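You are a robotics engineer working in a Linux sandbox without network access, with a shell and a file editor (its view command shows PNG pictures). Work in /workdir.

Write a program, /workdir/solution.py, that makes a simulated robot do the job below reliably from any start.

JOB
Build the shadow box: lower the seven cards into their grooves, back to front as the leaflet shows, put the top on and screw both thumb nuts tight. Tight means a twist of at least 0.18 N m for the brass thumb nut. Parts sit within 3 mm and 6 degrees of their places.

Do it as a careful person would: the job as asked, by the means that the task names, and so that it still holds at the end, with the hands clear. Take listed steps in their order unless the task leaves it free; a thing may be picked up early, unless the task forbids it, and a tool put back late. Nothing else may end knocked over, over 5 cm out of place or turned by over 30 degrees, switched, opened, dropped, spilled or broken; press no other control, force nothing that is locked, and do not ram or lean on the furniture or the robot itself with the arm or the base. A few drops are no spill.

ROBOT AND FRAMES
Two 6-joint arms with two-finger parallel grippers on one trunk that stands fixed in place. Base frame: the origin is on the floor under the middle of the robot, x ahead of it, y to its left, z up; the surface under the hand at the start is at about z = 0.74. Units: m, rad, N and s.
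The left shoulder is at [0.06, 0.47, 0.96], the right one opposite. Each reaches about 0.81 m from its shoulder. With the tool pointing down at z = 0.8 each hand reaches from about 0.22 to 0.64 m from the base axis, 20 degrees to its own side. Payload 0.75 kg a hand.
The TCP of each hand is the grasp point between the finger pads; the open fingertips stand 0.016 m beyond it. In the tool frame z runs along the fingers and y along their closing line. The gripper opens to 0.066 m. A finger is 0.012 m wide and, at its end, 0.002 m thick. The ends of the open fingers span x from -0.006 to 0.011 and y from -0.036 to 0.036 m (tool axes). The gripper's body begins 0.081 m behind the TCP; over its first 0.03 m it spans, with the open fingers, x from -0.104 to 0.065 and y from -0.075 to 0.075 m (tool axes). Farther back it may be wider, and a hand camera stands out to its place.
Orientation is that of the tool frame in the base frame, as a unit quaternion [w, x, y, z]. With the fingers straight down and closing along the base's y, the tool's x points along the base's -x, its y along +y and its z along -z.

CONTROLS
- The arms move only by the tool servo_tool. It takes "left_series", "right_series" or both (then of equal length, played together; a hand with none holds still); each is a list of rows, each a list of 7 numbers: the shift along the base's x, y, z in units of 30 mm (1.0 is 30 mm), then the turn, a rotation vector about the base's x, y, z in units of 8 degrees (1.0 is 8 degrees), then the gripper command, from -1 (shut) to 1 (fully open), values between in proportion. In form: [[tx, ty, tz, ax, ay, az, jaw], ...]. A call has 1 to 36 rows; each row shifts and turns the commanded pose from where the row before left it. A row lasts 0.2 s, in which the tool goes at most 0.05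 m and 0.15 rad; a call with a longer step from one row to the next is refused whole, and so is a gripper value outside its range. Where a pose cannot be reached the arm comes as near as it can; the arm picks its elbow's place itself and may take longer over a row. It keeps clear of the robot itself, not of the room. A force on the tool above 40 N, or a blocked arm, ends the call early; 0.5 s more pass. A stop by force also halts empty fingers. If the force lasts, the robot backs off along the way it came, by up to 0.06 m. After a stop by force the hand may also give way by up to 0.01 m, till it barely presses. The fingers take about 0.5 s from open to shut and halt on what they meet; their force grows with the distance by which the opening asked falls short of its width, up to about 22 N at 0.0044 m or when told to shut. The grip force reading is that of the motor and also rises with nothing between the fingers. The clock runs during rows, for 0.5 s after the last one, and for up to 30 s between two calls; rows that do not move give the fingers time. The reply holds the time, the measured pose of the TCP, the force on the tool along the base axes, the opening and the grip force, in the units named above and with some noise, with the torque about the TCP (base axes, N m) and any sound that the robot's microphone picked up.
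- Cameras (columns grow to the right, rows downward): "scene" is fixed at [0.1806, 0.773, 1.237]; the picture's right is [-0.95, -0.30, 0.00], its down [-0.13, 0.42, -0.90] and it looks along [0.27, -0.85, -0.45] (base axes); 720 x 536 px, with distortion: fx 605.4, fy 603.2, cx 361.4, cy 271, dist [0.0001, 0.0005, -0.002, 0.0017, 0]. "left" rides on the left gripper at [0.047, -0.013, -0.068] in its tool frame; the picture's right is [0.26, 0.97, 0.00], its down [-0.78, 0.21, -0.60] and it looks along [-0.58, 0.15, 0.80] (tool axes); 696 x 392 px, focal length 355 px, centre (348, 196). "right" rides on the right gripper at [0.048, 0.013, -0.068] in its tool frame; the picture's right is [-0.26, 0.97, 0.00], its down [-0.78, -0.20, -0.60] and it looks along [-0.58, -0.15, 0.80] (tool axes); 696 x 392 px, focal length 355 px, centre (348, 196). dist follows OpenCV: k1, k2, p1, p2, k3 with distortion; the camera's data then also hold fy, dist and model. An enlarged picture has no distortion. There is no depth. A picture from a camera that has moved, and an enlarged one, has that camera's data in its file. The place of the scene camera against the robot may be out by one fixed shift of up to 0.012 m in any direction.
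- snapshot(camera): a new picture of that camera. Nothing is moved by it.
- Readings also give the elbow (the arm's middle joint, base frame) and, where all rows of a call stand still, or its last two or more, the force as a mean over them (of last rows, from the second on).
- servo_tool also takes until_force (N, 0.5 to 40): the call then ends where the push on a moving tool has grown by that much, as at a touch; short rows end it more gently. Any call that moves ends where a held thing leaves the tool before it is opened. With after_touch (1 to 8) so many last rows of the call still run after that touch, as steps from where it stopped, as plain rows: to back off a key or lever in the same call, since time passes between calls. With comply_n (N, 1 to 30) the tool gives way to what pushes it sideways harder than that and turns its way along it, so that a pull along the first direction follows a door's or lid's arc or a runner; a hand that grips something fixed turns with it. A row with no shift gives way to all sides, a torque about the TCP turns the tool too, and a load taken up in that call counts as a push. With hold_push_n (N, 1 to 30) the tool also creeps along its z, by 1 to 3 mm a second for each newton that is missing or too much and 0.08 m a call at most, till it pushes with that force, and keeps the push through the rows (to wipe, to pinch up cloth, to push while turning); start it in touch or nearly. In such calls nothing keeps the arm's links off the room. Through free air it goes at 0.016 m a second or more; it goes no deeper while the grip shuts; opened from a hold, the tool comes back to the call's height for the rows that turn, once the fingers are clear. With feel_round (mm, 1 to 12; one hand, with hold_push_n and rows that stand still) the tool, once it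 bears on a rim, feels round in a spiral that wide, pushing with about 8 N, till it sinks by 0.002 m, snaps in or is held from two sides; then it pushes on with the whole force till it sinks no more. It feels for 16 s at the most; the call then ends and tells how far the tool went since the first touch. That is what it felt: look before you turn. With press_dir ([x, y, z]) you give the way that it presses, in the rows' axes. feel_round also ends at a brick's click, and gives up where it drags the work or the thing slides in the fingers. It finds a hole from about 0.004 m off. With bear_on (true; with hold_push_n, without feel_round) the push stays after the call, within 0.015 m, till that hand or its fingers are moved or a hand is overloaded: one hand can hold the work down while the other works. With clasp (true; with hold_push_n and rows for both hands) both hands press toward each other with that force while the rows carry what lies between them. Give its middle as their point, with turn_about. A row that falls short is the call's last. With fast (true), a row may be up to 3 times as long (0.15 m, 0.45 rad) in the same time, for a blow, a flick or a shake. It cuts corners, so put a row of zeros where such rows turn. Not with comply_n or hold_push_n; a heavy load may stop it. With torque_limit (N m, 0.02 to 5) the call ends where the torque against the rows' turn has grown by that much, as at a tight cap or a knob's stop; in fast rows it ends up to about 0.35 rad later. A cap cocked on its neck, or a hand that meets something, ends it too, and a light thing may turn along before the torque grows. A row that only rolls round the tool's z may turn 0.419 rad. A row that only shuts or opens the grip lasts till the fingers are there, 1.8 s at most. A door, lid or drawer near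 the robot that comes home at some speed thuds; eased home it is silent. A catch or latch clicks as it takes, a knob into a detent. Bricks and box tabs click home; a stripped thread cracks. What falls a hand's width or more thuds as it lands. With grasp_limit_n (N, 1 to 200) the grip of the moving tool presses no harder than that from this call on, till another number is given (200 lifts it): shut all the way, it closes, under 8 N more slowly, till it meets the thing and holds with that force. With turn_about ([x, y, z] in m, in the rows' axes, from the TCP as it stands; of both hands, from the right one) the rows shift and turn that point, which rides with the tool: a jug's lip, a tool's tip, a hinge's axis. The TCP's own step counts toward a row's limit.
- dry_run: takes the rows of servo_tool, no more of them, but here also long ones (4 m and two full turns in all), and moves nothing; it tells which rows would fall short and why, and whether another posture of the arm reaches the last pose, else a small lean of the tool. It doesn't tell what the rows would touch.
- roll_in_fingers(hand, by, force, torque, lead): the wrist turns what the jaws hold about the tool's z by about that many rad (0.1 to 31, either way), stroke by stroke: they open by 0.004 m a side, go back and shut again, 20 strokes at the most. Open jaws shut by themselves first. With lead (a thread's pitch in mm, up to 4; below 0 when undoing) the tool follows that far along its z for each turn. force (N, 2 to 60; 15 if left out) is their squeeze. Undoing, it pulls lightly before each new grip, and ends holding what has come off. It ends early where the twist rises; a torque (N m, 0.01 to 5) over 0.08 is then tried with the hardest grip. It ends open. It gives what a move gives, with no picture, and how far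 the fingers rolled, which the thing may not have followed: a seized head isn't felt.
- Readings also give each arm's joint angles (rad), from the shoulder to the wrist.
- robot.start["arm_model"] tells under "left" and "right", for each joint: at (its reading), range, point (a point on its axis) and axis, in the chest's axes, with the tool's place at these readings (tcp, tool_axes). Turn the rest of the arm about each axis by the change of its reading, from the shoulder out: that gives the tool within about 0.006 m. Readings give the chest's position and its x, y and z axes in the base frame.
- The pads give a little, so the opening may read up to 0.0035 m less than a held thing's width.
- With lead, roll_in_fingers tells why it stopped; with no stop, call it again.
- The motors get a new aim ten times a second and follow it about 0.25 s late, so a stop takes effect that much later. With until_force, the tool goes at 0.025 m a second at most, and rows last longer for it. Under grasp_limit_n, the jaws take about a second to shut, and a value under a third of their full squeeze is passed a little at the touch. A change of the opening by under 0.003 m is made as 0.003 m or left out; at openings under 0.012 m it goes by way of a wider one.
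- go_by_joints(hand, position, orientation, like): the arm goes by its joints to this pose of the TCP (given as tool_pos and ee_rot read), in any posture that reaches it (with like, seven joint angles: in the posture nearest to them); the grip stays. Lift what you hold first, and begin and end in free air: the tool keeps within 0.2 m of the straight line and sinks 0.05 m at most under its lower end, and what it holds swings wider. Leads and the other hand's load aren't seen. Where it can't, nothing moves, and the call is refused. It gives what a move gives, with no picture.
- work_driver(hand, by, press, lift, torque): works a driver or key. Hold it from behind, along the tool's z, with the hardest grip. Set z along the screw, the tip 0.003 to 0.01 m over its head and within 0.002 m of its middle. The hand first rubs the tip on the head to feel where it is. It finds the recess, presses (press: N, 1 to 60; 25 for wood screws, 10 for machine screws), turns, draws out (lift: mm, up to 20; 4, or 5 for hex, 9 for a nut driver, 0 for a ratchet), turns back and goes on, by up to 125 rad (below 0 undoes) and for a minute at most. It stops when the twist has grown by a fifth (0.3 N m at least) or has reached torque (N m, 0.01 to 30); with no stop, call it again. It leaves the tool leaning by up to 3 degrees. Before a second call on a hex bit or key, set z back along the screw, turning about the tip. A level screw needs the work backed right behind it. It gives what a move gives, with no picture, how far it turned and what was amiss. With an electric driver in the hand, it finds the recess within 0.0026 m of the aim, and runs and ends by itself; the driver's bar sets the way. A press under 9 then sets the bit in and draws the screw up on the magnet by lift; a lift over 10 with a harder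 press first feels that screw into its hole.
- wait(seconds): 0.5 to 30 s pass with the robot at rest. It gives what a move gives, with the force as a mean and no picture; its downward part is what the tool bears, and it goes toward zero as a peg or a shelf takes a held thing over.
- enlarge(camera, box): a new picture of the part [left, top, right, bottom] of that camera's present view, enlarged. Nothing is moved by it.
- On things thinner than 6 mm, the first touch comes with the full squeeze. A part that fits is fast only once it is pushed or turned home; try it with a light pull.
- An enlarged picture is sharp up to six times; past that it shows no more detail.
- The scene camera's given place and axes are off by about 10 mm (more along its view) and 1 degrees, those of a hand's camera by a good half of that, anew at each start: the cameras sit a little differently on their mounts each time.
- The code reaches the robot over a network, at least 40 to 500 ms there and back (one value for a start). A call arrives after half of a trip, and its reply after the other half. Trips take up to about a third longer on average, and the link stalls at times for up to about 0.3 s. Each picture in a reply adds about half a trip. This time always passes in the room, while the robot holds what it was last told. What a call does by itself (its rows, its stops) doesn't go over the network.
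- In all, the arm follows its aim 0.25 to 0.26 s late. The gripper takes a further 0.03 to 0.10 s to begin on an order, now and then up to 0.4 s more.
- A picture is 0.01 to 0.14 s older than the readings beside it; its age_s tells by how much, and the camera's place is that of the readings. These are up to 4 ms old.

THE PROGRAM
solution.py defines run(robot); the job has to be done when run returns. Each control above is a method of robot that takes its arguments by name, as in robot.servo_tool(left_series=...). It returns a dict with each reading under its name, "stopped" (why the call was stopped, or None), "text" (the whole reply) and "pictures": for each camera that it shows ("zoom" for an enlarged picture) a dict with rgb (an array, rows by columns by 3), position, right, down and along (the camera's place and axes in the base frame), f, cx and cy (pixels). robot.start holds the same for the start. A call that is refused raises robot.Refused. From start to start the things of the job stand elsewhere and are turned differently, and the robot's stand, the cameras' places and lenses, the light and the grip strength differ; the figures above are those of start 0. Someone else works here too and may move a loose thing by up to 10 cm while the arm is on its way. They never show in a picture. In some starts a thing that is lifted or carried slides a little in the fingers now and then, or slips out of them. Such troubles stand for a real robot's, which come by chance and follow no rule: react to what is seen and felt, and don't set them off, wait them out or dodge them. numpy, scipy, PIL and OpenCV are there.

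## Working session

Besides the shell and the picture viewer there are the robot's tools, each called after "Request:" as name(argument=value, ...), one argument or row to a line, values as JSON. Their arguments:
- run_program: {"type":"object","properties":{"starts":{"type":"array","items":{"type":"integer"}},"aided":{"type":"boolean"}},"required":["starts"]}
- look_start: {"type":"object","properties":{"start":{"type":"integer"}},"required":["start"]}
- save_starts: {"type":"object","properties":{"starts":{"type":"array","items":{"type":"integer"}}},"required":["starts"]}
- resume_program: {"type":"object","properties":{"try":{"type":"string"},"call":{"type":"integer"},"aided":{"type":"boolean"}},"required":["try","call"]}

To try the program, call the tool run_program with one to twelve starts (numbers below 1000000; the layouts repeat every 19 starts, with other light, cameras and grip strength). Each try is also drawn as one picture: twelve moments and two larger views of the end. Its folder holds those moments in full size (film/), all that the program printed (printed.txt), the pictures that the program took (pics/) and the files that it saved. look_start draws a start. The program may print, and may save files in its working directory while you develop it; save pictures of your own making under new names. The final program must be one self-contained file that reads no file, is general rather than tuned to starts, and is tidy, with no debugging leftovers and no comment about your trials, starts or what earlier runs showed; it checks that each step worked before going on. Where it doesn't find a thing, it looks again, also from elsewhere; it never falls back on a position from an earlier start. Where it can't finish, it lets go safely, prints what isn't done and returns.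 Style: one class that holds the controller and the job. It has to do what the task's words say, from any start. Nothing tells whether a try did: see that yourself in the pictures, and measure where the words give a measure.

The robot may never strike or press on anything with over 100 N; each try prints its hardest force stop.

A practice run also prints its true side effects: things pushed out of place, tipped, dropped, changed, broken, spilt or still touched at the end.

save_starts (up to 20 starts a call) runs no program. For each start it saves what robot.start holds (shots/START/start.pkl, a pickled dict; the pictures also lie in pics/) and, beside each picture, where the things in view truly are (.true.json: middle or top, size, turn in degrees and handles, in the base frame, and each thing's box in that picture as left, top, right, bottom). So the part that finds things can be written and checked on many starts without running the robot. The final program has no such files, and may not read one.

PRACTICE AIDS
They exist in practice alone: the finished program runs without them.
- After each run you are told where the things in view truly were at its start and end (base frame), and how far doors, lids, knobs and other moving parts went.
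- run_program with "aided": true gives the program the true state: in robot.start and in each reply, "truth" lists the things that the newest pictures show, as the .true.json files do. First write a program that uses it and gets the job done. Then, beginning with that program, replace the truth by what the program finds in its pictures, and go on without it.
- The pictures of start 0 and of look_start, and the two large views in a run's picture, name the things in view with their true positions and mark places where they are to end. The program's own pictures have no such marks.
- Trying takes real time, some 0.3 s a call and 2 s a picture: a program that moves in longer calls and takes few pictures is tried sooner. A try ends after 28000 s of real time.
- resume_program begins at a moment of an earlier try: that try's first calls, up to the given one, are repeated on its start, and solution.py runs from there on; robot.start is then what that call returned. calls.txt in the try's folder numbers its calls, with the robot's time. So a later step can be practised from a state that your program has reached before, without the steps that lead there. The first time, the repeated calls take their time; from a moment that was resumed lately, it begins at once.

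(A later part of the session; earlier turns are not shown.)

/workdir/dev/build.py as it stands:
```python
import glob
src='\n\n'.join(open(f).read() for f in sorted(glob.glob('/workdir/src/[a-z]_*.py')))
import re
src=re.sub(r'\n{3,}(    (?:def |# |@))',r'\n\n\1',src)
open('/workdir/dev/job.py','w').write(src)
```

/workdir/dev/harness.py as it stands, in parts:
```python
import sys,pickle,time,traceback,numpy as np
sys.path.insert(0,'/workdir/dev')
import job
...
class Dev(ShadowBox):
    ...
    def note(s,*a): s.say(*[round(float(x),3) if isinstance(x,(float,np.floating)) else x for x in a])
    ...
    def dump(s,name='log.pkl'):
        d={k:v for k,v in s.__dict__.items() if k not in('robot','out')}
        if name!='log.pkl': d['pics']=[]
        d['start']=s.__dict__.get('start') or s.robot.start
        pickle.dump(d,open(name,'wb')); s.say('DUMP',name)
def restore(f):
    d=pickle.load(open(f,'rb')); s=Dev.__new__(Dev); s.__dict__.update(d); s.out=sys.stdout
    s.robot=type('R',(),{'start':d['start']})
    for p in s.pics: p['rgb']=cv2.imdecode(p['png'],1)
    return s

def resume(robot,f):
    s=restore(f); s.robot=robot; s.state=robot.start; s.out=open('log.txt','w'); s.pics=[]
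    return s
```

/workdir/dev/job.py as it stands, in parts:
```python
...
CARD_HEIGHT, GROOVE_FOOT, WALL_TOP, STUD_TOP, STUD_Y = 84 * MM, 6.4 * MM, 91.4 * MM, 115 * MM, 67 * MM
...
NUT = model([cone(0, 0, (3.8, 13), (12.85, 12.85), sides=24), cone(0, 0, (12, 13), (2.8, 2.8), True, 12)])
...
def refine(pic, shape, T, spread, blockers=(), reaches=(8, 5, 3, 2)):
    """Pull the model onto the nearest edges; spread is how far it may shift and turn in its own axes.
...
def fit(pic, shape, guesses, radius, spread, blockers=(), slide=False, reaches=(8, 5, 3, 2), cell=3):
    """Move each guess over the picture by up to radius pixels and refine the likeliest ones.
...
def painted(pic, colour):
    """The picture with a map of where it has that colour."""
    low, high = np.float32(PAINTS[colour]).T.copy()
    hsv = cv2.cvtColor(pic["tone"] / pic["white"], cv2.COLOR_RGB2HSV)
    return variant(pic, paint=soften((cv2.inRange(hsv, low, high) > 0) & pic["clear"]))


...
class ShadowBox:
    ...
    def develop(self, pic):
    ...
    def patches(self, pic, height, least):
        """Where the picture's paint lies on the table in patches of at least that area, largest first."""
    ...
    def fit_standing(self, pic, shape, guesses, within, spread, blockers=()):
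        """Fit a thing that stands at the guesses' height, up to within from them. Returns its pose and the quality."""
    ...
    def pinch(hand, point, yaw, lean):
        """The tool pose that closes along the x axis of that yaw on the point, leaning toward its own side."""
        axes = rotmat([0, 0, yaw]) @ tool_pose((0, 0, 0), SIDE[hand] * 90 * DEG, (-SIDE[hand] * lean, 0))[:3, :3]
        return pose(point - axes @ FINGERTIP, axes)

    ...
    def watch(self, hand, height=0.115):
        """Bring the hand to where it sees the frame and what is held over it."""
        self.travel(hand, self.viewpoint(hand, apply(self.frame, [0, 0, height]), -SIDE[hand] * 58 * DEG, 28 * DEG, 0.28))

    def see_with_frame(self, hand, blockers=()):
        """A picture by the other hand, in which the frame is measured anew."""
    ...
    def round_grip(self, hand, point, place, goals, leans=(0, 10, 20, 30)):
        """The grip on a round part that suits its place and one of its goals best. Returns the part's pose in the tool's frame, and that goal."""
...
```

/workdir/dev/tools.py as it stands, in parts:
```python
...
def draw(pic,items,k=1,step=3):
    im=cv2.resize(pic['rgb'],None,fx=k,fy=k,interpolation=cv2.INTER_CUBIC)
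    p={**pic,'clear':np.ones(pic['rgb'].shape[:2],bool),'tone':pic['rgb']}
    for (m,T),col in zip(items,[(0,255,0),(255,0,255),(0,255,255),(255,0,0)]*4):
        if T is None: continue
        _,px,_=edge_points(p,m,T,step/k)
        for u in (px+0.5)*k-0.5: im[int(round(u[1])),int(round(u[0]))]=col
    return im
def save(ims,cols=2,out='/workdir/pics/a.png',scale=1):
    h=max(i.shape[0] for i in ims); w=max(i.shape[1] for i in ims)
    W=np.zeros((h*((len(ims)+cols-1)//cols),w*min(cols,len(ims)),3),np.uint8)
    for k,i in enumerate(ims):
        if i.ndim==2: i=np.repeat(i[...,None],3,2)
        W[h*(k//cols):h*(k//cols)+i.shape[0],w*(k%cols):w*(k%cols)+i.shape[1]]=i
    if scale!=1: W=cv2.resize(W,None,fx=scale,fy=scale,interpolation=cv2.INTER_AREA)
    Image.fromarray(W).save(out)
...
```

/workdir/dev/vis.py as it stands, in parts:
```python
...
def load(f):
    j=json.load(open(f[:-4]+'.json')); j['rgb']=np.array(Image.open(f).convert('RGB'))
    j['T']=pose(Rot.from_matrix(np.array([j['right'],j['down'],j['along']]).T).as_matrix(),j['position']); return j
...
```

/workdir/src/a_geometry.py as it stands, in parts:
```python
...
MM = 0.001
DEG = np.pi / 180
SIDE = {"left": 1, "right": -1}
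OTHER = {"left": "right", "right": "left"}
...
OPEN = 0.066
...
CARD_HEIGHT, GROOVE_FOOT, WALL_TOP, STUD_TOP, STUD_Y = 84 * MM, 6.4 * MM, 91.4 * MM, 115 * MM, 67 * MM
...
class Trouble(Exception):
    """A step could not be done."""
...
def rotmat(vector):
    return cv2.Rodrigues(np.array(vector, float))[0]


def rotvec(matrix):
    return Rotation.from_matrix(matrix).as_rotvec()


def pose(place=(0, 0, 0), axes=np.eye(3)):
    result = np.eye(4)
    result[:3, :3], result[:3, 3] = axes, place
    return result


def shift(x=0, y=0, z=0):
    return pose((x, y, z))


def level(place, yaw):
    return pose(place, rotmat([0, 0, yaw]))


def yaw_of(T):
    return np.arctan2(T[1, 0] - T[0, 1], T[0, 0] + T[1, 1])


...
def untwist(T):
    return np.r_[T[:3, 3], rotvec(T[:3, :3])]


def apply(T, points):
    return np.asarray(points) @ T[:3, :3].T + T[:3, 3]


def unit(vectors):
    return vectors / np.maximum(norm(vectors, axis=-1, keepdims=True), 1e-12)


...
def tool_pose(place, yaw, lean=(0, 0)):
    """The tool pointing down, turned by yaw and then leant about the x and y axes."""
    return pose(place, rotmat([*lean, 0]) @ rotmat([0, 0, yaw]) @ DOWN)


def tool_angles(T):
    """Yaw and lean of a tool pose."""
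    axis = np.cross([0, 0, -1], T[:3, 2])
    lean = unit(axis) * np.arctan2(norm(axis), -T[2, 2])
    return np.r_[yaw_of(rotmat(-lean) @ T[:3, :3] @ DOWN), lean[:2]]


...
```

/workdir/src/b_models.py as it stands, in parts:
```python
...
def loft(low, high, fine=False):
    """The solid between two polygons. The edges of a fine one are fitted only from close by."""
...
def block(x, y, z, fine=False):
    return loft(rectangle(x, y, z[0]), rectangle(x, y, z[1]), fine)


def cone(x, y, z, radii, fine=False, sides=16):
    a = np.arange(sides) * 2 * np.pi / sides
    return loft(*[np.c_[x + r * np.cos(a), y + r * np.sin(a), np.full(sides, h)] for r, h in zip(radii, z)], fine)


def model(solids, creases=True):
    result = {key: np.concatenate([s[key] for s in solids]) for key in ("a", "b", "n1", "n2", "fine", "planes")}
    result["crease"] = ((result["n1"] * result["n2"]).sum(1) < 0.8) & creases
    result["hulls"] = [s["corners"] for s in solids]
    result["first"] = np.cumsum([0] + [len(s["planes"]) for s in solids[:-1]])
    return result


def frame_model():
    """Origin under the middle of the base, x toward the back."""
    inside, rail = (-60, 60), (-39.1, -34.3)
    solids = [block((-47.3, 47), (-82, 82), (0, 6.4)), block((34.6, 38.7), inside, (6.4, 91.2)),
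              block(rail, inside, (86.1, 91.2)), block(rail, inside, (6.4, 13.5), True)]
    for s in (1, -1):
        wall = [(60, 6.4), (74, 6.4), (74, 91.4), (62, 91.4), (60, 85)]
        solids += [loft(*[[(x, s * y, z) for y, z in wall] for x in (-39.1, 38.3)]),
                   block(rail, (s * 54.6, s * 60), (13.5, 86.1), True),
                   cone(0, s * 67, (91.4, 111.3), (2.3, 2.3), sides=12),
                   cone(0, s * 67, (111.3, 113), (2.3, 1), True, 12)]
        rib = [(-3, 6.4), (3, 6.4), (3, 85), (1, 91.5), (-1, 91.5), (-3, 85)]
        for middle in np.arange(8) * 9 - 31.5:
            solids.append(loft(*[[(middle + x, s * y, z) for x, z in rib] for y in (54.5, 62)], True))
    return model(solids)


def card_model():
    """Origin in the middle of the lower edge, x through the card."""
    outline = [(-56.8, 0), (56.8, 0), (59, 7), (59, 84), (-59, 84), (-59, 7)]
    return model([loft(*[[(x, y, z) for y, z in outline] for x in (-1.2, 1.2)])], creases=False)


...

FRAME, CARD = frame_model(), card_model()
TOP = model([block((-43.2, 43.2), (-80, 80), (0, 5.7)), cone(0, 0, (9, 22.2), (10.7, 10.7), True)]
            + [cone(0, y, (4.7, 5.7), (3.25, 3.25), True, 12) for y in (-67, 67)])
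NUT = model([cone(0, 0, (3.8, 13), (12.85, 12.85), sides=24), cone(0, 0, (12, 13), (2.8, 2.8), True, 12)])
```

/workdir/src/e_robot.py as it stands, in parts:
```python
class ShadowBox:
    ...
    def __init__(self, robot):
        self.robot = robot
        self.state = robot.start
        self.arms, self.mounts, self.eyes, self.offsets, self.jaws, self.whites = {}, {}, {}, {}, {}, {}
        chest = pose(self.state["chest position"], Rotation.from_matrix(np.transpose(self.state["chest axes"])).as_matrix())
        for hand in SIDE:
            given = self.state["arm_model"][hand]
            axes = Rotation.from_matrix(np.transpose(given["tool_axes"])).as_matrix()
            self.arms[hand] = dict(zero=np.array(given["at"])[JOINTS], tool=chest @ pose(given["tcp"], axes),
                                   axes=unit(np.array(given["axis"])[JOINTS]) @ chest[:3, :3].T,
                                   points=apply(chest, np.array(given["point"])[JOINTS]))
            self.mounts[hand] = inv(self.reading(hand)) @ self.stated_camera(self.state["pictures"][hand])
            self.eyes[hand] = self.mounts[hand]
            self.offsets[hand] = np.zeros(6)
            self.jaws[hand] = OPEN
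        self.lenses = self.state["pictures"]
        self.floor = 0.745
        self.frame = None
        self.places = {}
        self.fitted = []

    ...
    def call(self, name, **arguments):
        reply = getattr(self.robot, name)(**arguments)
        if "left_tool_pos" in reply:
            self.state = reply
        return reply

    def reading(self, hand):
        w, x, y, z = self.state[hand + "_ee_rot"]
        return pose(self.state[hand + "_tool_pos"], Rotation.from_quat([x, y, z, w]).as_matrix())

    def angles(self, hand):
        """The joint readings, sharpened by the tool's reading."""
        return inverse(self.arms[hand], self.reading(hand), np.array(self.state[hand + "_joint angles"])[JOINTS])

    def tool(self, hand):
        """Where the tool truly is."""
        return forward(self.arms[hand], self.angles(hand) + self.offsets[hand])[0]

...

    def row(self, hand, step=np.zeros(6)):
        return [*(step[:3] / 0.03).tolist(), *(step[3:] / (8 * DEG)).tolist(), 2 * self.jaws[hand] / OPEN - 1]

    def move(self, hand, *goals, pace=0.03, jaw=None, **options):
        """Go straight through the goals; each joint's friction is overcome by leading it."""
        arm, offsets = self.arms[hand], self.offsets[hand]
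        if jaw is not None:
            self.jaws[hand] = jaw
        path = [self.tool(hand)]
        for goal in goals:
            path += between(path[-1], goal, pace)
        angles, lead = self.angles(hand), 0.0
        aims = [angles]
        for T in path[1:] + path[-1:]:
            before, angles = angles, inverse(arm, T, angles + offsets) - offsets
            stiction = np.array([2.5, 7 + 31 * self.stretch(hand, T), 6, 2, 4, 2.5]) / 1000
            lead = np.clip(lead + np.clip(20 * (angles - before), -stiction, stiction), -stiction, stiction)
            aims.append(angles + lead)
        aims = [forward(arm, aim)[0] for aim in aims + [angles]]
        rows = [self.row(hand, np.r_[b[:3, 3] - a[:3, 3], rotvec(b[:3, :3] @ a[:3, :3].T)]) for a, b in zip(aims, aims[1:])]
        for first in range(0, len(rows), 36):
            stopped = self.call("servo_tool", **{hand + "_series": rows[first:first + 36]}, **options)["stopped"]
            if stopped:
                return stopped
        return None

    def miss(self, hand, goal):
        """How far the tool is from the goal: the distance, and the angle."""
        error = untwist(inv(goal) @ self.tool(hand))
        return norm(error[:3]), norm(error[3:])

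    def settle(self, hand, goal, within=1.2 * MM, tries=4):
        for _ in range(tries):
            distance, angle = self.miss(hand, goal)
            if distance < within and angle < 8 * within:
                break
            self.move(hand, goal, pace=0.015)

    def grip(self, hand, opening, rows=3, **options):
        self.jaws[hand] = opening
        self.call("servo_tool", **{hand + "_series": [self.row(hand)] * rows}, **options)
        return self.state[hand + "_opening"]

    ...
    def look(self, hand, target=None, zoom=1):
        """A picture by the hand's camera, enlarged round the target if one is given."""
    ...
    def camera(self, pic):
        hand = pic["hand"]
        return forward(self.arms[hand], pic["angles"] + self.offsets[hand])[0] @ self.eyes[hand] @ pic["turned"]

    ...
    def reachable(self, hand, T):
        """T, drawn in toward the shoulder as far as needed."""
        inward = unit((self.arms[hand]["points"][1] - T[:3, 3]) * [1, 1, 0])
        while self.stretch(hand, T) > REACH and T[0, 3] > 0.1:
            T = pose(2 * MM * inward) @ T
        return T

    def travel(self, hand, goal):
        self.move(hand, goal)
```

```bash
cd /workdir && ls runs/025_start25 runs/024_start25; head -c 1500 runs/025_start25/calls.txt; echo; tail -5 runs/025_start25/calls.txt | cut -c1-400; echo; cat runs/024_start25/log.txt | cut -c1-420 | tail -30
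```

```text
runs/024_start25:
calls.txt
film
film.png
log.pkl
log.txt
pics
printed.txt
solution.py

runs/025_start25:
calls.txt
film
film.png
log.pkl
log.txt
pics
printed.txt
solution.py
1 2.2 s servo_tool
2 2.3 s snapshot
3 4.5 s servo_tool
4 4.6 s snapshot
5 6.9 s servo_tool
6 7.0 s snapshot
7 9.4 s servo_tool
8 9.5 s snapshot
9 13.8 s servo_tool
10 13.9 s enlarge
11 17.4 s servo_tool
12 17.5 s enlarge
13 19.9 s servo_tool
14 20.0 s enlarge
15 23.6 s servo_tool
16 23.8 s enlarge
17 29.9 s servo_tool
18 30.0 s snapshot
19 33.8 s servo_tool
20 33.9 s snapshot
21 37.6 s servo_tool
22 42.2 s servo_tool
23 43.4 s servo_tool
24 43.5 s snapshot
25 45.2 s servo_tool
26 46.4 s servo_tool
27 47.8 s servo_tool
28 49.0 s servo_tool
29 50.2 s servo_tool
30 51.2 s servo_tool
31 52.9 s servo_tool
32 54.7 s servo_tool
33 57.1 s servo_tool
34 57.2 s enlarge
35 59.1 s servo_tool
36 60.3 s servo_tool
37 61.9 s servo_tool
38 62.0 s enlarge
39 64.3 s servo_tool
40 65.7 s servo_tool
41 67.4 s servo_tool
42 68.6 s servo_tool
43 71.2 s servo_tool
44 72.4 s servo_tool
45 72.6 s snapshot
46 74.0 s servo_tool
47 75.2 s servo_tool
48 76.6 s servo_tool
49 77.9 s servo_tool
50 79.2 s servo_tool
51 80.2 s servo_tool
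52 81.8 s servo_tool
53 83.7 s servo_tool
54 86.3 s servo_tool
55 86.4 s enlarge
56 87.9 s servo_tool
57 89.5 s servo_tool
58 90.7 s servo_tool
59 92.3 s servo_tool
60 92.4 s enlarge
61 94.7 s servo_tool
62 95.9 s servo_tool
63 97.6 s servo_tool
64 103.5 s servo_tool
65 109.3 s servo_tool
66 110.5 s servo_tool
67 110.7 s snapshot
68 112.2 s servo_tool
69 113.8 s servo_tool
70 114.8 s servo_tool
71 116.4 s servo_tool
72 118.2 s servo_tool
73 120.6 s servo_tool
74 120.7 s enlar
252 415.7 s servo_tool
253 418.7 s servo_tool
254 419.7 s servo_tool
255 422.7 s servo_tool
256 422.9 s enlarge

217 353.3   mv right [388. -55. 872.] [-20.   0.   0.] err [-0.4  0.2  7.3] 0.7deg st 0.541 F [1.4, 1.6, 2.0] op 0.0231
218 354.5   mv right [388. -55. 873.] [-20.   0.   0.] err [-1.3 -0.9 -2. ] 0.2deg st 0.541 F [-0.2, -2.4, -1.2] op 0.0231
219 355.7   mv right [388. -55. 873.] [-20.   0.   0.] err [0.4 0.1 0.3] 0.3deg st 0.541 F [-8.1, -10.8, -2.7] op 0.0231
220 355.7 [  0.38 -66.95 105.33]
221 414.9    roll_in_fingers  None ['fingers rolled: 6.178', 'strokes: 8']
221 414.9 [  2.   -66.95 108.37] [-96.7   -0.32  -0.18] 0.036 [0.12, 0.03, 0.02] [-7.7, -9.9, -1.4]
222 414.9 [([0.455, -0.3, 0.751], 90.0, [0.745, 0.758]), ([0.392, -0.055, 0.857], 104.0, [0.85, 0.863]), ([0.392, 0.012, 0.802], -91.0, [0.745, 0.86])]
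223 464.1    roll_in_fingers STOP the arm has no room for the strokes ['fingers rolled: 3.421', 'strokes: 6', 'stopped: the arm has no room for the strokes']
223 464.1 [  0.39 -67.09 107.61] [-120.49   -0.12    0.46] 0.024 [0.07, -0.17, -0.06] [-2.6, -3.2, 0.1]
224 464.1 [([0.455, -0.3, 0.751], 90.0, [0.745, 0.758]), ([0.391, -0.055, 0.856], -108.0, [0.85, 0.863]), ([0.392, 0.012, 0.802], -92.0, [0.745, 0.86])]
225 488.0    roll_in_fingers STOP the arm has no room for the strokes ['fingers rolled: 0.052', 'strokes: 3', 'stopped: the arm has no room for the strokes']
225 488.0 [  0.05 -67.98 108.02] [-102.66   -0.34    0.46] 0.025 [-0.04, -0.09, 0.1] [-1.6, -0.8, -1.3]
226 488.0 [([0.455, -0.3, 0.751], 90.0, [0.745, 0.758]), ([0.39, -0.056, 0.856], -104.0, [0.85, 0.863]), ([0.392, 0.01, 0.803], -92.0, [0.745, 0.86])]
227 549.6    roll_in_fingers  None ['fingers rolled: 4.625', 'strokes: 6']
227 549.6 [  0.81 -70.67 103.24] [-121.34    0.11    1.25] 0.059 [-0.04, -0.04, 0.04] [-1.0, 0.0, -0.6]
228 549.6 [([0.455, -0.3, 0.751], 90.0, [0.745, 0.758]), ([0.39, -0.057, 0.856], -6.0, [0.849, 0.862]), ([0.392, 0.01, 0.802], -92.0, [0.745, 0.86])]
229 589.9    roll_in_fingers STOP the grip shut on nothing ['fingers rolled: 1.606', 'strokes: 3', 'stopped: the grip shut on nothing']
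229 589.9 [  1.93 -66.72 109.98] [-24.86   0.01   0.68] 0.0 [0.12, -0.01, 0.0] [-0.3, 0.2, 0.7]
230 589.9 [([0.455, -0.3, 0.751], 90.0, [0.745, 0.758]), ([0.396, -0.051, 0.855], -90.0, [0.849, 0.862]), ([0.396, 0.016, 0.802], -90.0, [0.745, 0.86])]
231 592.2    roll_in_fingers STOP the jaws are shut, and hold nothing ['fingers rolled: 0.0', 'strokes: 0', 'stopped: the jaws are shut, and hold nothing']
231 592.2 [  1.93 -66.86 109.98] [-24.87  -0.1    0.71] 0.0 [0.14, -0.03, 0.02] [-0.9, -0.3, 0.7]
232 592.2 [([0.455, -0.3, 0.751], 90.0, [0.745, 0.758]), ([0.396, -0.051, 0.855], -90.0, [0.849, 0.862]), ([0.396, 0.016, 0.802], -90.0, [0.745, 0.86])]
232 592.2 DUMP log.pkl
```

```bash
cd /workdir && python3 - <<'E'
import pickle,numpy as np
for k in (0,1,2,3,25):
    s=pickle.load(open(f'shots/{k}/start.pkl','rb'))
    print(k,s['left_tool_pos'],s['left_ee_rot'],s['right_tool_pos'],s['right_ee_rot'],s['chest position'],s['chest axes'][0])
print(s['text'][:3000])
print(s['arm_model']['right'])
E
```

```text
0 [0.3499, 0.057, 1.0229] [-0.003, 0.0, 1.0, 0.006] [0.348, -0.2325, 1.024] [-0.004, -0.001, 1.0, -0.003] [0.0001, -0.0001, 0.9599] [1.0, 0.0004, 0.0]
1 [0.3654, 0.6646, 0.9769] [-0.015, -0.001, 1.0, -0.01] [0.3615, -0.2819, 1.108] [-0.004, -0.001, 1.0, -0.003] [0.0001, -0.0, 0.9599] [1.0, 0.0, 0.0]
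2 [0.3429, 0.088, 1.0221] [-0.005, 0.0, 1.0, 0.004] [0.4038, -0.265, 1.0168] [-0.004, -0.001, 1.0, -0.003] [0.0, 0.0001, 0.9602] [1.0, 0.0, 0.0]
3 [0.2865, 0.0459, 1.0436] [-0.003, 0.001, 1.0, 0.006] [0.4047, -0.3158, 1.0229] [-0.005, -0.001, 1.0, -0.003] [0.0, -0.0, 0.9601] [1.0, 0.0, 0.0]
25 [0.2821, 0.0679, 1.0643] [-0.004, 0.001, 1.0, 0.006] [0.4369, -0.288, 1.0305] [-0.005, -0.001, 1.0, -0.003] [-0.0, -0.0, 0.9601] [1.0, 0.0, 0.0]
time_s: 0.0
left_tool_pos: [0.2821, 0.0679, 1.0643]
left_ee_rot: [-0.004, 0.001, 1.0, 0.006]
left_contact_force: [0.3, -1.0, -0.5]
left_wrist_torque: [0.0, 0.0, 0.01]
left_opening: 0.066
left_finger_force: 0.0
left_joint angles: [1.066, 0.377, 0.0, 1.037, 0.0, 1.742, 1.065]
left_elbow: [0.1399, 0.3249, 1.2169]
right_tool_pos: [0.4369, -0.288, 1.0305]
right_ee_rot: [-0.005, -0.001, 1.0, -0.003]
right_contact_force: [-0.4, 0.8, -0.3]
right_wrist_torque: [0.01, -0.05, -0.02]
right_opening: 0.066
right_finger_force: 0.0
right_joint angles: [0.45, 0.211, 0.0, 1.395, 0.0, 1.548, 0.449]
right_elbow: [0.169, -0.4168, 1.2411]
chest position: [-0.0, -0.0, 0.9601]
chest axes: [[1.0, 0.0, 0.0], [0.0, 1.0, 0.0], [0.0, 0.0, 1.0]]
{'at': [0.45029, 0.21118, 0.0, 1.39504, -0.0007, 1.54758, 0.44838], 'range': [[-3.05433, 3.05433], [-1.81514, 1.22173], [0.0, 0.0], [0.03491, 3.10669], [-3.05433, 3.05433], [-1.8326, 2.19911], [-3.05433, 3.05433]], 'point': [[0.06, -0.47, -0.0481], [0.06, -0.47, 0.0], [0.06, -0.47, 0.0], [0.169, -0.4173, 0.2809], [0.349, -0.3303, 0.2738], [0.439, -0.2868, 0.2702], [0.4378, -0.2874, 0.1655]], 'axis': [[0.0, 0.0, 1.0], [-0.4352, 0.9003, 0.0], [0.0, 0.0, 0.0], [-0.4352, 0.9003, 0.0], [0.8998, 0.4349, -0.0354], [-0.4352, 0.9003, -0.0008], [-0.0107, -0.006, -0.9999]], 'slides': [False, False, False, False, False, False, False], 'tcp':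 [0.4369, -0.288, 0.0705], 'tool_axes': [[-1.0, -0.0011, 0.0099], [-0.0012, 1.0, -0.006], [-0.0099, -0.006, -0.9999]]}
```

```bash
cd /workdir && python3 - <<'E'
import re
p='src/e_robot.py'; s=open(p).read()
s=s.replace('''            self.jaws[hand] = OPEN
        self.lenses''','''            self.jaws[hand] = OPEN
            self.spindles[hand] = self.reading(hand)[:3, 2]
        self.lenses''')
s=s.replace('''self.jaws, self.whites = {}, {}, {}, {}, {}, {}''','''self.jaws, self.whites = {}, {}, {}, {}, {}, {}
        self.spindles = {}''')
s=s.replace('''    def row(self, hand, step=np.zeros(6)):
        return [*(step[:3] / 0.03).tolist(), *(step[3:] / (8 * DEG)).tolist(), 2 * self.jaws[hand] / OPEN - 1]
''','''    def play(self, hand, steps, **options):
        """Send steps of shift and turn. Returns why the arm was stopped, if it was."""
        rows = [[*(step[:3] / 0.03).tolist(), *(step[3:] / (8 * DEG)).tolist(), 2 * self.jaws[hand] / OPEN - 1] for step in steps]
        for step in steps:
            self.spindles[hand] = rotmat(step[3:]) @ self.spindles[hand]
        for first in range(0, len(rows), 36):
            stopped = self.call("servo_tool", **{hand + "_series": rows[first:first + 36]}, **options)["stopped"]
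            if stopped:
                return stopped
        return None
''')
a=s.index("        rows = [self.row(hand, np.r_[b"); b=s.index("    def miss(")
s=s[:a]+'''        return self.play(hand, [np.r_[b[:3, 3] - a[:3, 3], rotvec(b[:3, :3] @ a[:3, :3].T)] for a, b in zip(aims, aims[1:])], **options)

'''+s[b:]
s=s.replace('''        self.call("servo_tool", **{hand + "_series": [self.row(hand)] * rows}, **options)
''','''        self.play(hand, np.zeros((rows, 6)), **options)
''')
open(p,'w').write(s)
E
cat > src/j_nuts.py <<'E'
    # The nuts

    def spot_nuts(self, pic, height=0):
        brass = painted(pic, "brass")
        found = [self.fit_standing(pic, NUT, [level(point + [0, 0, height], 0)], 0.01, [0.01, 0.01, 0.001, 0.003, 0.003, 0.01])
                 for point in self.patches(brass, height + 0.01, 0.0002)]
        return [(nut, quality) for nut, quality in found if quality > 0.3]

    def measure_nut(self, hand, held):
        """The pose in the tool's frame of the nut that is between the fingers."""
        pic = self.look(hand, apply(self.tool(hand) @ held, [0, 0, 0.01]), 1.6)
        eye = self.eyes[hand] @ pic["turned"]
        T, quality, _ = fit(pic, NUT, [inv(eye) @ held], 0.06 * pic["f"], [0.01, 0.01, 0.01, 0.03, 0.03, 0.001])
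        self.note("nut", quality, untwist(inv(held) @ eye @ T) * [1e3, 1e3, 1e3, 57, 57, 57], (eye @ T)[:3, 3] / MM,
                  "in frame", (inv(self.frame) @ self.tool(hand) @ eye @ T)[:3, 3] / MM)
        return eye @ T

    def put_nut_on(self, side, nut):
        hand = "left" if nut[1, 3] > self.frame[1, 3] else "right"
        stud = SIDE[side] * STUD_Y
        self.watch(OTHER[hand])
        ends = [self.frame @ level([0, stud, STUD_TOP + 0.01], turn) for turn in np.arange(0, 360, 15) * DEG]
        held, end = self.round_grip(hand, [0, 0, 5.5 * MM], nut, ends)
        turn = inv(ends[0]) @ end
        self.travel(hand, shift(z=0.1) @ nut @ inv(held) @ shift(z=-0.04))
        self.move(hand, nut @ inv(held) @ shift(z=-0.04))
        found = self.spot_nuts(self.look(hand, nut[:3, 3], 1.6))
        self.note("nuts", [(T[:3, 3] / MM, q) for T, q in found])
        nut = level(min((T for T, _ in found), key=lambda T: norm((T - nut)[:2, 3]))[:3, 3], yaw_of(nut))
        grip = nut @ inv(held)
        self.move(hand, shift(z=0.015) @ grip, jaw=0.042, pace=0.012)
        self.move(hand, grip, pace=0.012)
        self.settle(hand, grip, 1.5 * MM, 6)
        self.note("grip", self.grip(hand, 0, 1))
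        held = inv(self.tool(hand)) @ nut

        def holding_at(height):
            return self.frame @ shift(0, stud, height) @ turn @ inv(held)

        def hole():
            return (inv(self.frame) @ self.tool(hand) @ held)[:3, 3] - [0, stud, 0]

        high = holding_at(STUD_TOP + 0.03)
        self.move(hand, shift(z=0.03) @ self.tool(hand), pace=0.012)
        self.move(hand, self.reachable(hand, shift(z=high[2, 3] - self.tool(hand)[2, 3]) @ self.tool(hand)))
        self.move(hand, high)
        for _ in range(5):
            held = self.measure_nut(hand, held)
            self.move(hand, holding_at(STUD_TOP + 0.006), pace=0.012)
            pic = self.see_with_frame(hand, [(NUT, self.tool(hand) @ held)])
            expected = inv(self.camera(pic)) @ self.tool(hand) @ held
            T, quality, _ = fit(pic, NUT, [expected], 0.02 * pic["f"], [0.002] * 3 + [0.01] * 3)
            self.note("watched", quality, (inv(self.frame) @ self.camera(pic) @ T)[:3, 3] / MM, hole() / MM)
            for _ in range(8):
                self.move(hand, holding_at(STUD_TOP + 0.002), pace=0.012)
                self.note("hole", hole() / MM)
                if norm(hole()[:2]) < 1 * MM:
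                    break
            for _ in range(3):
                self.move(hand, holding_at(THREAD_TOP - 0.001), pace=0.006)
                if hole()[2] < THREAD_TOP + 0.003:
                    break
            held = self.measure_nut(hand, held)
            if hole()[2] < THREAD_TOP + 0.004:
                break
            self.move(hand, shift(z=0.015) @ self.tool(hand), pace=0.012)
        else:
            raise Trouble("the nut does not go onto its stud")
        self.grip(hand, 0.04, 1)
        self.move(hand, self.reachable(hand, shift(z=0.05) @ self.tool(hand)), pace=0.02)
        self.jaws[hand] = OPEN

    def roll(self, hand, to, rate=0.41, **options):
        """Set the jaws, then turn the last joint alone to that angle."""
        by = to - self.angles(hand)[5]
        count = int(abs(by) / rate) + 1
        return self.play(hand, [np.zeros(6)] + [np.r_[0, 0, 0, self.spindles[hand] * by / count]] * count, **options)

    def find_spindle(self, hand):
        """Learn the axis of the commanded pose, from which the tool sags, by the wobble of a roll in free air."""
        self.spindles[hand] = before = self.reading(hand)[:3, 2]
        turn = rotmat(before * -self.angles(hand)[5])
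        self.roll(hand, 0)
        wobble = np.linalg.lstsq(turn - np.eye(3), self.reading(hand)[:3, 2] - before, rcond=1e-3)[0]
        self.spindles[hand] = unit(before + turn @ wobble)
        self.note("wobble", wobble * 1e3)

    def steady_box(self, hand, height):
        nut = self.frame @ shift(0, SIDE[hand] * STUD_Y, height)
        grip = self.pinch(hand, apply(nut, [0, 0, 0.0095]), yaw_of(self.frame), 55 * DEG) @ shift(z=0.004)
        self.jaws[hand] = 0.05
        self.travel(hand, shift(z=0.03) @ grip @ shift(z=-0.03))
        self.move(hand, grip @ shift(z=-0.025))
        seen = self.tool(hand) @ self.measure_nut(hand, inv(self.tool(hand)) @ nut)
        grip = pose((seen - nut)[:3, 3]) @ grip
        self.move(hand, grip, pace=0.012)
        self.settle(hand, grip)
        self.note("grip", self.grip(hand, 0, 1))

    def centre_on_nut(self, hand, nut):
        """Bring the fingers round the nut, with the wrist's axis on the stud. Returns the nut's pose."""
        for _ in range(3):
            nut = self.tool(hand) @ self.measure_nut(hand, inv(self.tool(hand)) @ nut)
            goal = tool_pose([*nut[:2, 3], self.frame[2, 3] + NUT_SEAT + 0.021], tool_angles(self.tool(hand))[0])
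            if self.miss(hand, goal)[0] < 1.5 * MM:
                break
            self.move(hand, goal, pace=0.012)
            self.settle(hand, goal, 1 * MM, 5)
        return nut
E
sed -i 's/^CARD_HEIGHT, GROOVE_FOOT, WALL_TOP, STUD_TOP, STUD_Y = .*/&\nTHREAD_TOP, NUT_SEAT = 106 * MM, 97.2 * MM/' src/a_geometry.py
python3 dev/build.py
cat > solution.py <<'E'
import sys; sys.path.insert(0,'/workdir/dev')
from harness import *
def run(robot):
    s=resume(robot,'/workdir/runs/022_start25/s2.pkl')
    s.spindles={h:s.reading(h)[:3,2] for h in SIDE}
    try:
        s.tag='nut'
        s.put_nut_on('left',level([.455,-.30,s.floor],0))
        s.put_nut_on('right',level([.385,-.30,s.floor],0))
        s.dump('s4.pkl')
        s.steady_box('left',THREAD_TOP)
        hand='right'
        nut=s.frame@shift(0,-STUD_Y,THREAD_TOP)
        s.jaws[hand]=.036
        s.travel(hand,tool_pose(nut[:3,3]+[0,0,.05],SIDE[hand]*85*DEG))
        s.find_spindle(hand)
        nut=s.centre_on_nut(hand,nut)
        s.dump('s5.pkl')
    finally: s.dump()
E
grep -n "nut" runs/023_start25/log.txt | head; cat runs/023_start25/solution.py | head -20; tail -3 runs/022_start25/log.txt
```

```text
5:196 327.8 nuts [(array([ 384.33, -298.07,  745.86]), np.float64(0.6707722397331619)), (array([ 454.06, -298.23,  746.6 ]), np.float64(0.5933672903933832))]
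15:206 340.0 nut 0.629 [ 0.07  0.88  0.26 -0.2  -0.09  0.27] [-0.12  0.83 20.61]
19:211 345.3 nut 0.598 [ 0.01 -0.12 -0.04 -0.26 -0.21  0.  ] [-0.17  0.73 20.64]
29:220 372.1 [{'name': 'brass thumb nut', 'centre': [0.455, -0.3, 0.751], 'size': [0.026, 0.026, 0.013], 'yaw': 90.0, 'tilt': 0, 'foot_top_z': [0.745, 0.758]}, {'name': 'brass thumb nut', 'centre': [0.391, -0.055, 0.857], 'size': [0.026, 0.026, 0.013], 'yaw': 31.0, 'tilt': 0, 'foot_top_z': [0.851, 0.864]}, {'name': 'grooved oak frame', 'centre': [0.391, 0.012, 0.802], 'size': [0.164, 0.094, 0.115], 'yaw': -90.0, 'tilt': 0, 'foot_top_z': [0.745, 0.86]}]
32:222 374.4 [{'name': 'brass thumb nut', 'centre': [0.455, -0.3, 0.751], 'size': [0.026, 0.026, 0.013], 'yaw': 90.0, 'tilt': 0, 'foot_top_z': [0.745, 0.758]}, {'name': 'brass thumb nut', 'centre': [0.391, -0.055, 0.857], 'size': [0.026, 0.026, 0.013], 'yaw': 31.0, 'tilt': 0, 'foot_top_z': [0.851, 0.864]}, {'name': 'grooved oak frame', 'centre': [0.391, 0.012, 0.802], 'size': [0.164, 0.094, 0.115], 'yaw': -90.0, 'tilt': 0, 'foot_top_z': [0.745, 0.86]}]
35:224 376.8 [{'name': 'brass thumb nut', 'centre': [0.455, -0.3, 0.751], 'size': [0.026, 0.026, 0.013], 'yaw': 90.0, 'tilt': 0, 'foot_top_z': [0.745, 0.758]}, {'name': 'brass thumb nut', 'centre': [0.391, -0.055, 0.857], 'size': [0.026, 0.026, 0.013], 'yaw': 31.0, 'tilt': 0, 'foot_top_z': [0.851, 0.864]}, {'name': 'grooved oak frame', 'centre': [0.391, 0.012, 0.802], 'size': [0.164, 0.094, 0.115], 'yaw': -90.0, 'tilt': 0, 'foot_top_z': [0.745, 0.86]}]
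import sys; sys.path.insert(0,'/workdir/dev')
from harness import *
def run(robot):
    s=resume(robot,'/workdir/runs/022_start25/s2.pkl')
    try:
        s.tag='nut'; hand='right'
        s.travel('left',s.viewpoint('left',apply(s.frame,[0,0,.09]),-58*DEG,28*DEG,.28))
        s.see_with_frame('right')
        held=s.take_nut(hand,level([.385,-.298,s.floor],0),-20*DEG)
        def at(h): return tool_pose(apply(s.frame,[0,-STUD_Y,h]),-20*DEG)@shift(*-held[:3,3])
        s.move(hand,shift(z=.15)@s.tool(hand)); s.move(hand,at(.145)); s.look(hand); s.see_with_frame('right')
        held=s.measure_nut(hand,held)
        s.move(hand,at(.12),pace=.012); s.settle(hand,at(.118),.8*MM,8)
        stud=apply(s.frame,[0,-STUD_Y,.112])
        s.look('left',stud,5)
        s.held=held; s.dump('s3.pkl')
        s.move(hand,at(.108),pace=.004)
        s.look('left',stud,5); s.note(apply(inv(s.frame),apply(s.tool(hand),held[:3,3]))/MM)
        for k in range(3):
            r=s.call('roll_in_fingers',hand=hand,by=6.3,force=15,lead=.8,torque=.2)
191 317.3 top 0.818 [-0.84  0.51 91.79  0.15  0.02 -0.15] moved [-0.88  0.48  0.02 -0.01 -0.11 -0.18]
191 317.3 DUMP s2.pkl
191 317.3 DUMP log.pkl
```

Request:
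resume_program(
  try="022_start25",
  call=191,
  aided=true,
)

```text
start 25: the program crashed; ended at 371 s after 34 calls; force stops 0; side effects: scene nut1 is still touched; picture: runs/026_start25/film.png
truly, at the start (base frame, m): black tree card middle [0.36, -0.18, 0.787], turned -90.0 degrees; green meadow card middle [0.355, 0.195, 0.787], turned -90.0 degrees; teal pine wood card middle [0.48, -0.18, 0.787], turned -90.0 degrees; blue hill card middle [0.415, 0.195, 0.787], turned -90.0 degrees; purple mountain card middle [0.42, -0.18, 0.787], turned -90.0 degrees; pink cloud card middle [0.295, 0.195, 0.787], turned -90.0 degrees; yellow sun card middle [0.475, 0.195, 0.787], turned -90.0 degrees; oak top with a knob middle [0.431, 0.401, 0.767], turned 107.0 degrees; brass thumb nut middle [0.455, -0.3, 0.751], turned 90.0 degrees; brass thumb nut middle [0.385, -0.3, 0.751], turned 90.0 degrees; grooved oak frame middle [0.399, 0.01, 0.802], turned -90.0 degrees; shadow box project tray middle [0.38, 0.01, 0.75], turned -90.0 degrees
truly, at the end (base frame, m): black tree card middle [0.365, 0.012, 0.797], turned -91.0 degrees; green meadow card middle [0.374, 0.012, 0.797], turned -91.0 degrees; teal pine wood card middle [0.383, 0.011, 0.797], turned -91.0 degrees; blue hill card middle [0.392, 0.012, 0.797], turned -91.0 degrees; oak top with a knob middle [0.391, 0.012, 0.851], turned 89.0 degrees; brass thumb nut middle [0.393, 0.078, 0.857], turned 144.0 degrees; brass thumb nut middle [0.392, -0.055, 0.875], turned 90.0 degrees; grooved oak frame middle [0.392, 0.011, 0.802], turned -91.0 degrees; shadow box project tray middle [0.38, 0.01, 0.75], turned -90.0 degrees; shadow box leaflet middle [0.708, 0.051, 0.873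], turned -95.0 degrees
Traceback (most recent call last):
  File "solution.py", line 9, in run
    s.put_nut_on('right',level([.385,-.30,s.floor],0))
    ~~~~~~~~~~~~^^^^^^^^^^^^^^^^^^^^^^^^^^^^^^^^^^^^^^
  File "/workdir/dev/job.py", line 942, in put_nut_on
    self.note("watched", quality, (inv(self.frame) @ self.camera(pic) @ T)[:3, 3] / MM, hole() / MM)
                                   ~~~~~~~~~~~~~~~~~~~~~~~~~~~~~~~~~~~^~~
ValueError: matmul: Input operand 1 does not have enough dimensions (has 0, gufunc core with signature (n?,k),(k,m?)->(n?,m?) requires 1)
```

```bash
cd /workdir && cut -c1-200 runs/026_start25/log.txt; python3 - <<'E'
import sys; sys.path.insert(0,'dev')
from tools import *
s=restore('runs/026_start25/log.pkl')
save([p['rgb'] for p in s.pics],cols=3,scale=.7)
print([(p['call'],p['hand']) for p in s.pics])
E
```

```text
192 321.4   mv left [294. 160. 954.] [-65. -26.  -7.] err [ 2.6 -2.4 17. ] 1.9deg st 0.352 F [5.4, -4.6, 2.9] op 0.0653
193 326.5   mv right [ 431. -294.  904.] [-15.  -8. -29.] err [-0.6 -2.7  0.3] 1.3deg st 0.361 F [0.2, -0.3, -1.0] op 0.066
194 328.3   mv right [ 431. -294.  804.] [-15.  -8. -29.] err [-0.6  0.9  0.2] 0.1deg st 0.342 F [0.5, 0.6, -0.7] op 0.066
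195 328.3 nuts [(array([ 453.97, -297.68,  745.99]), np.float64(0.684777005434752))]
196 330.2   mv right [ 449. -296.  782.] [-15.  -8. -29.] err [-1.9 -1.7 -1.9] 0.3deg st 0.354 F [-3.5, -3.9, -0.5] op 0.0419
197 331.7   mv right [ 449. -296.  767.] [-15.  -8. -29.] err [0.8 1.9 1.4] 0.5deg st 0.355 F [0.8, 1.2, 0.4] op 0.0419
198 332.9   mv right [ 449. -296.  767.] [-15.  -8. -29.] err [-0.2 -1.3 -0.1] 0.3deg st 0.355 F [1.7, 2.3, -1.0] op 0.0419
199 333.9 grip 0.023
200 335.5   mv right [ 449. -298.  797.] [-15.  -8. -29.] err [-0.7 -1.  -4. ] 0.4deg st 0.354 F [2.0, 1.8, -3.3] op 0.0231
201 337.5   mv right [ 448. -299.  913.] [-15.  -8. -28.] err [ 3.6  3.7 -0.3] 0.3deg st 0.376 F [-0.2, -1.6, -3.8] op 0.0231
202 341.2   mv right [385.  76. 913.] [ 30.  14. -26.] err [-3.  -1.2 -7.3] 1.0deg st 0.567 F [-6.4, -12.9, -4.9] op 0.0231
203 341.2 nut 0.796 [ 1.07 -1.27 -0.07 -0.02  0.37 -0.31] [ 5.07  0.83 21.36] in frame [ -1.67  65.58 137.58]
204 342.8   mv right [383.  76. 889.] [ 30.  15. -26.] err [ 2.2 -2.3 -0.1] 0.5deg st 0.559 F [-5.3, -12.4, -2.8] op 0.0231
205 342.8 frame 0.611 [-0.15  0.94  1.03  0.46  0.15  0.02]
205 342.8 watched 0.956 [  2.74  64.09 120.45] [  2.05  -2.4  119.31]
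206 344.4   mv right [383.  76. 887.] [ 30.  15. -26.] err [ 1.6  0.6 -0.2] 0.3deg st 0.558 F [2.9, 4.4, -0.1] op 0.0231
206 344.4 hole [  1.66   0.71 116.84]
207 345.7   mv right [383.  76. 887.] [ 30.  15. -26.] err [-0.   0.7 -0.7] 0.2deg st 0.558 F [0.7, 1.4, -2.0] op 0.0231
207 345.7 hole [ -0.05   0.73 116.27]
208 347.1   mv right [383.  76. 875.] [ 30.  15. -26.] err [-0.9 -0.4  5.3] 0.4deg st 0.556 F [-5.2, -9.5, -2.3] op 0.0231
209 348.3   mv right [383.  76. 875.] [ 30.  15. -26.] err [ 1.2 -0.  -3.7] 0.6deg st 0.556 F [0.9, 5.9, 0.3] op 0.0231
210 348.3 nut 0.769 [-0.23  0.2   0.3  -0.24 -0.71  0.  ] [ 5.16  0.96 20.97] in frame [  0.8   66.82 101.54]
212 351.2   mv right [385.  76. 921.] [ 30.  15. -26.] err [-0.9  1.7 -1.9] 0.2deg st 0.567 F [-5.8, -10.8, -4.1] op 0.0403
213 352.4   mv left [294. 160. 955.] [-65. -26.  -7.] err [ 0.6  1.1 -0.4] 0.3deg st 0.352 F [0.7, -1.3, 0.0] op 0.0653
214 356.4   mv right [ 389. -301.  910.] [-15.   0.   0.] err [ 1.4  2.9 13.3] 1.3deg st 0.399 F [3.9, 1.4, -0.6] op 0.066
215 358.2   mv right [ 389. -301.  810.] [-15.   0.   0.] err [-4.6 -1.6  1.3] 0.3deg st 0.373 F [-7.1, -3.2, -0.9] op 0.066
216 358.2 nuts [(array([ 384.04, -298.29,  746.07]), np.float64(0.6448498879520277))]
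217 360.1   mv right [ 388. -299.  783.] [-15.   0.   0.] err [ 0.9 -1.4 -0.7] 0.3deg st 0.370 F [-0.6, 0.1, 0.0] op 0.0419
218 361.5   mv right [ 388. -299.  768.] [-15.   0.   0.] err [-0.2 -1.2  0.7] 0.1deg st 0.370 F [1.7, 1.1, -1.0] op 0.0419
219 362.5 grip 0.024
220 364.1   mv right [ 388. -300.  798.] [-15.  -0.  -0.] err [-1.  -0.2 -1.9] 0.2deg st 0.371 F [4.1, 2.3, -2.8] op 0.0241
221 365.9   mv right [ 387. -300.  915.] [-15.  -0.   0.] err [-0.2  2.3 -1.4] 0.2deg st 0.400 F [2.7, 2.2, -0.8] op 0.0241
222 368.8   mv right [392. -56. 915.] [-15.   0.  -0.] err [ 1.7 -2.4 -6.6] 0.6deg st 0.552 F [-7.3, -8.5, -3.3] op 0.0241
223 368.8 nut 0.605 [ 0.6  -0.21  0.17 -0.4  -0.4   0.13] [ 3.67  0.9  21.99] in frame [  2.3  -69.89 138.6 ]
224 370.4   mv right [392. -56. 891.] [-15.   1.   0.] err [ 0.8  0.6 -0.4] 0.3deg st 0.545 F [-4.6, -6.6, -2.3] op 0.0241
225 370.4 frame 0.669 [ 1.57 -2.2  -2.15 -0.9  -0.76 -0.76]
225 370.4 DUMP log.pkl
[(195, 'right'), (203, 'right'), (205, 'left'), (210, 'right'), (216, 'right'), (223, 'right'), (225, 'left')]
```

View /workdir/pics/a.png

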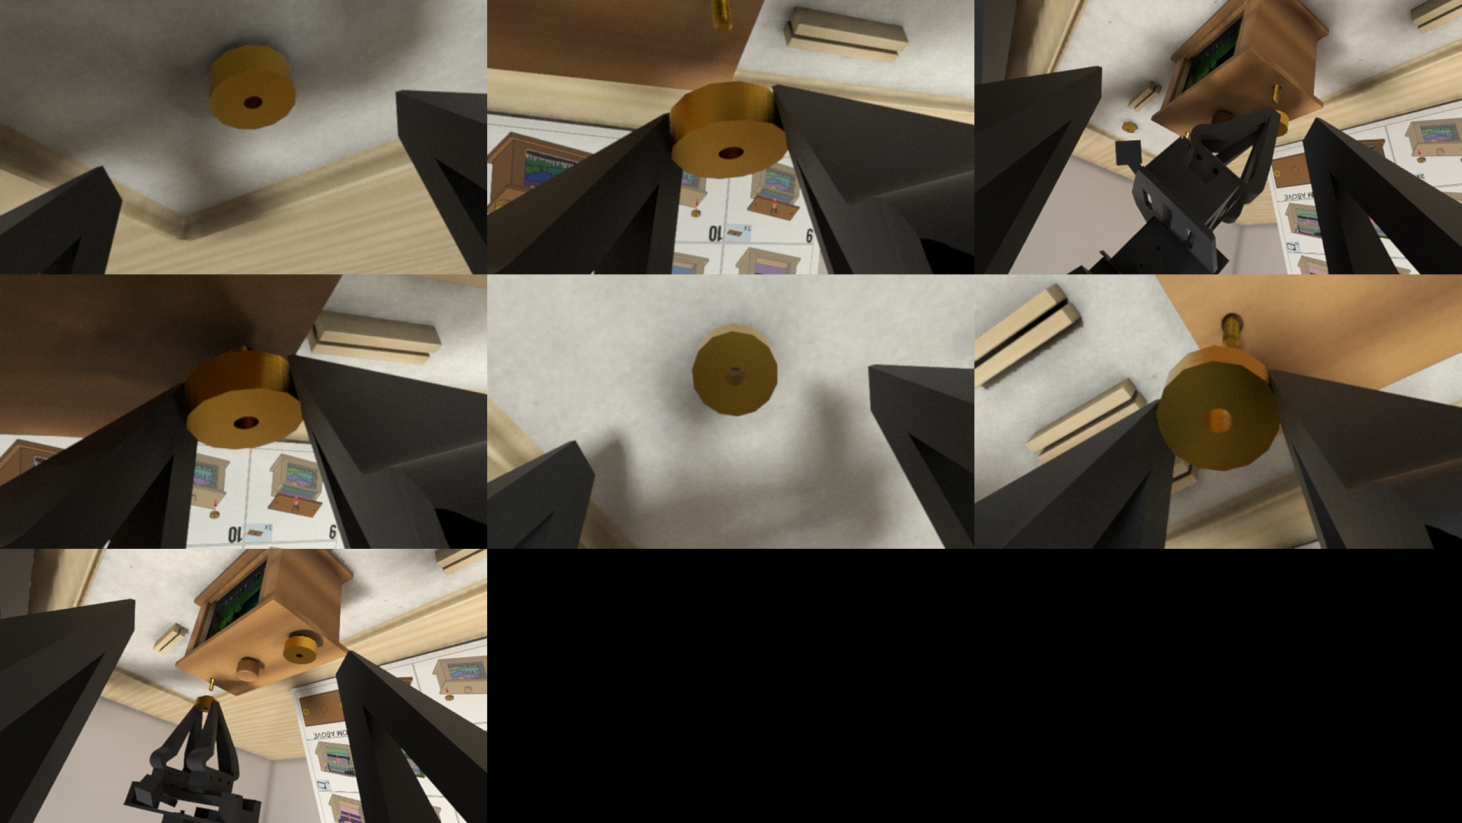

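```bash
cd /workdir && python3 - <<'E'
p='src/b_models.py'; s=open(p).read()
a=s.index("def frame_model():"); b=s.index("def card_model")
s=s[:a]+'''def stud_solids(y):
    return [cone(0, y, (91.4, 111.3), (2.3, 2.3), sides=12), cone(0, y, (111.3, 113), (2.3, 1), True, 12)]


def frame_solids():
    """Origin under the middle of the base, x toward the back."""
    inside, rail = (-60, 60), (-39.1, -34.3)
    solids = [block((-47.3, 47), (-82, 82), (0, 6.4)), block((34.6, 38.7), inside, (6.4, 91.2)),
              block(rail, inside, (86.1, 91.2)), block(rail, inside, (6.4, 13.5), True)]
    for s in (1, -1):
        wall = [(60, 6.4), (74, 6.4), (74, 91.4), (62, 91.4), (60, 85)]
        solids += [loft(*[[(x, s * y, z) for y, z in wall] for x in (-39.1, 38.3)]),
                   block(rail, (s * 54.6, s * 60), (13.5, 86.1), True), *stud_solids(s * 67)]
        rib = [(-3, 6.4), (3, 6.4), (3, 85), (1, 91.5), (-1, 91.5), (-3, 85)]
        for middle in np.arange(8) * 9 - 31.5:
            solids.append(loft(*[[(middle + x, s * y, z) for x, z in rib] for y in (54.5, 62)], True))
    return solids


def top_solids(z):
    return ([block((-43.2, 43.2), (-80, 80), (z, z + 5.7)), cone(0, 0, (z + 9, z + 22.2), (10.7, 10.7), True)]
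            + [cone(0, y, (z + 4.7, z + 5.7), (3.25, 3.25), True, 12) for y in (-67, 67)])


'''+s[b:]
a=s.index("FRAME, CARD = frame_model()"); b=s.index("NUT = model")
s=s[:a]+'''FRAME, TOP, BOX = model(frame_solids()), model(top_solids(0)), model(frame_solids() + top_solids(91.4))
CARD, STUD = card_model(), model(stud_solids(0))
'''+s[b:]
open(p,'w').write(s)
E
python3 dev/build.py; python3 - <<'E'
import sys; sys.path.insert(0,'/workdir/dev')
from tools import *
s=restore('runs/026_start25/log.pkl')
s0=restore('runs/022_start25/s2.pkl'); F=s0.frame
ims=[]
for i in (2,6):
    p=s.develop(s.pics[i]); back=inv(s.camera(p))
    for m,bl in ((FRAME,[(TOP,back@F@shift(z=WALL_TOP))]),(BOX,[])):
        T,q,_=fit(p,m,[back@F],.03*p['f'],[.02]*3+[.1]*3,bl)
        print(i,q,untwist(inv(F)@inv(back)@T)*[1e3,1e3,1e3,57,57,57])
    ims.append(draw(p,[(BOX,T)]))
for i,side in ((1,1),(5,-1)):
    p=s.develop(s.pics[i]); back=inv(s.camera(p))
    held=shift(*[[5.07e-3,.83e-3,21.36e-3],[3.67e-3,.9e-3,22e-3]][i==5])
    tool=s.camera(p)@inv(s.eyes['right']@p['turned'])
    N=back@pose(apply(tool,held[:3,3]))
    T,q,_=fit(p,BOX,[back@F],.06*p['f'],[.003]*3+[.005]*3,[(NUT,N)],slide=True)
    print(i,q,untwist(inv(F)@inv(back)@T)*[1e3,1e3,1e3,57,57,57])
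    S,q,_=refine(p,STUD,T@shift(y=side*STUD_Y),[.0015,.0015,.0005]+[1e-4]*3,[(NUT,N),(TOP,T@shift(z=WALL_TOP))],(6,4,3,2))
    print(i,q,untwist(inv(F)@inv(back)@S)*[1e3,1e3,1e3,57,57,57])
    ims.append(draw(p,[(BOX,T),(STUD,S)]))
save(ims)
E
```

```text
2 0.5974952427547604 [-0.11  0.93  0.96  0.49  0.12  0.02]
2 0.5398942454582485 [ 0.18  0.64  0.38  0.23 -0.14 -0.03]
6 0.6289897701319755 [ 1.43 -1.22 -1.16 -0.44 -0.61 -0.74]
6 0.6455897511477983 [ 0.84 -0.19  0.18  0.24 -0.23 -0.71]
1 0.6924529399087371 [-2.55  2.21  1.25  0.29 -0.12 -0.11]
1 0.21630099882681364 [-2.37 69.06  1.58  0.29 -0.12 -0.11]
5 0.4927518569499146 [ 2.31  1.07 -0.8   0.11  0.   -0.23]
5 0.24198185184062532 [  2.61 -65.64  -0.91   0.11   0.    -0.23]
```

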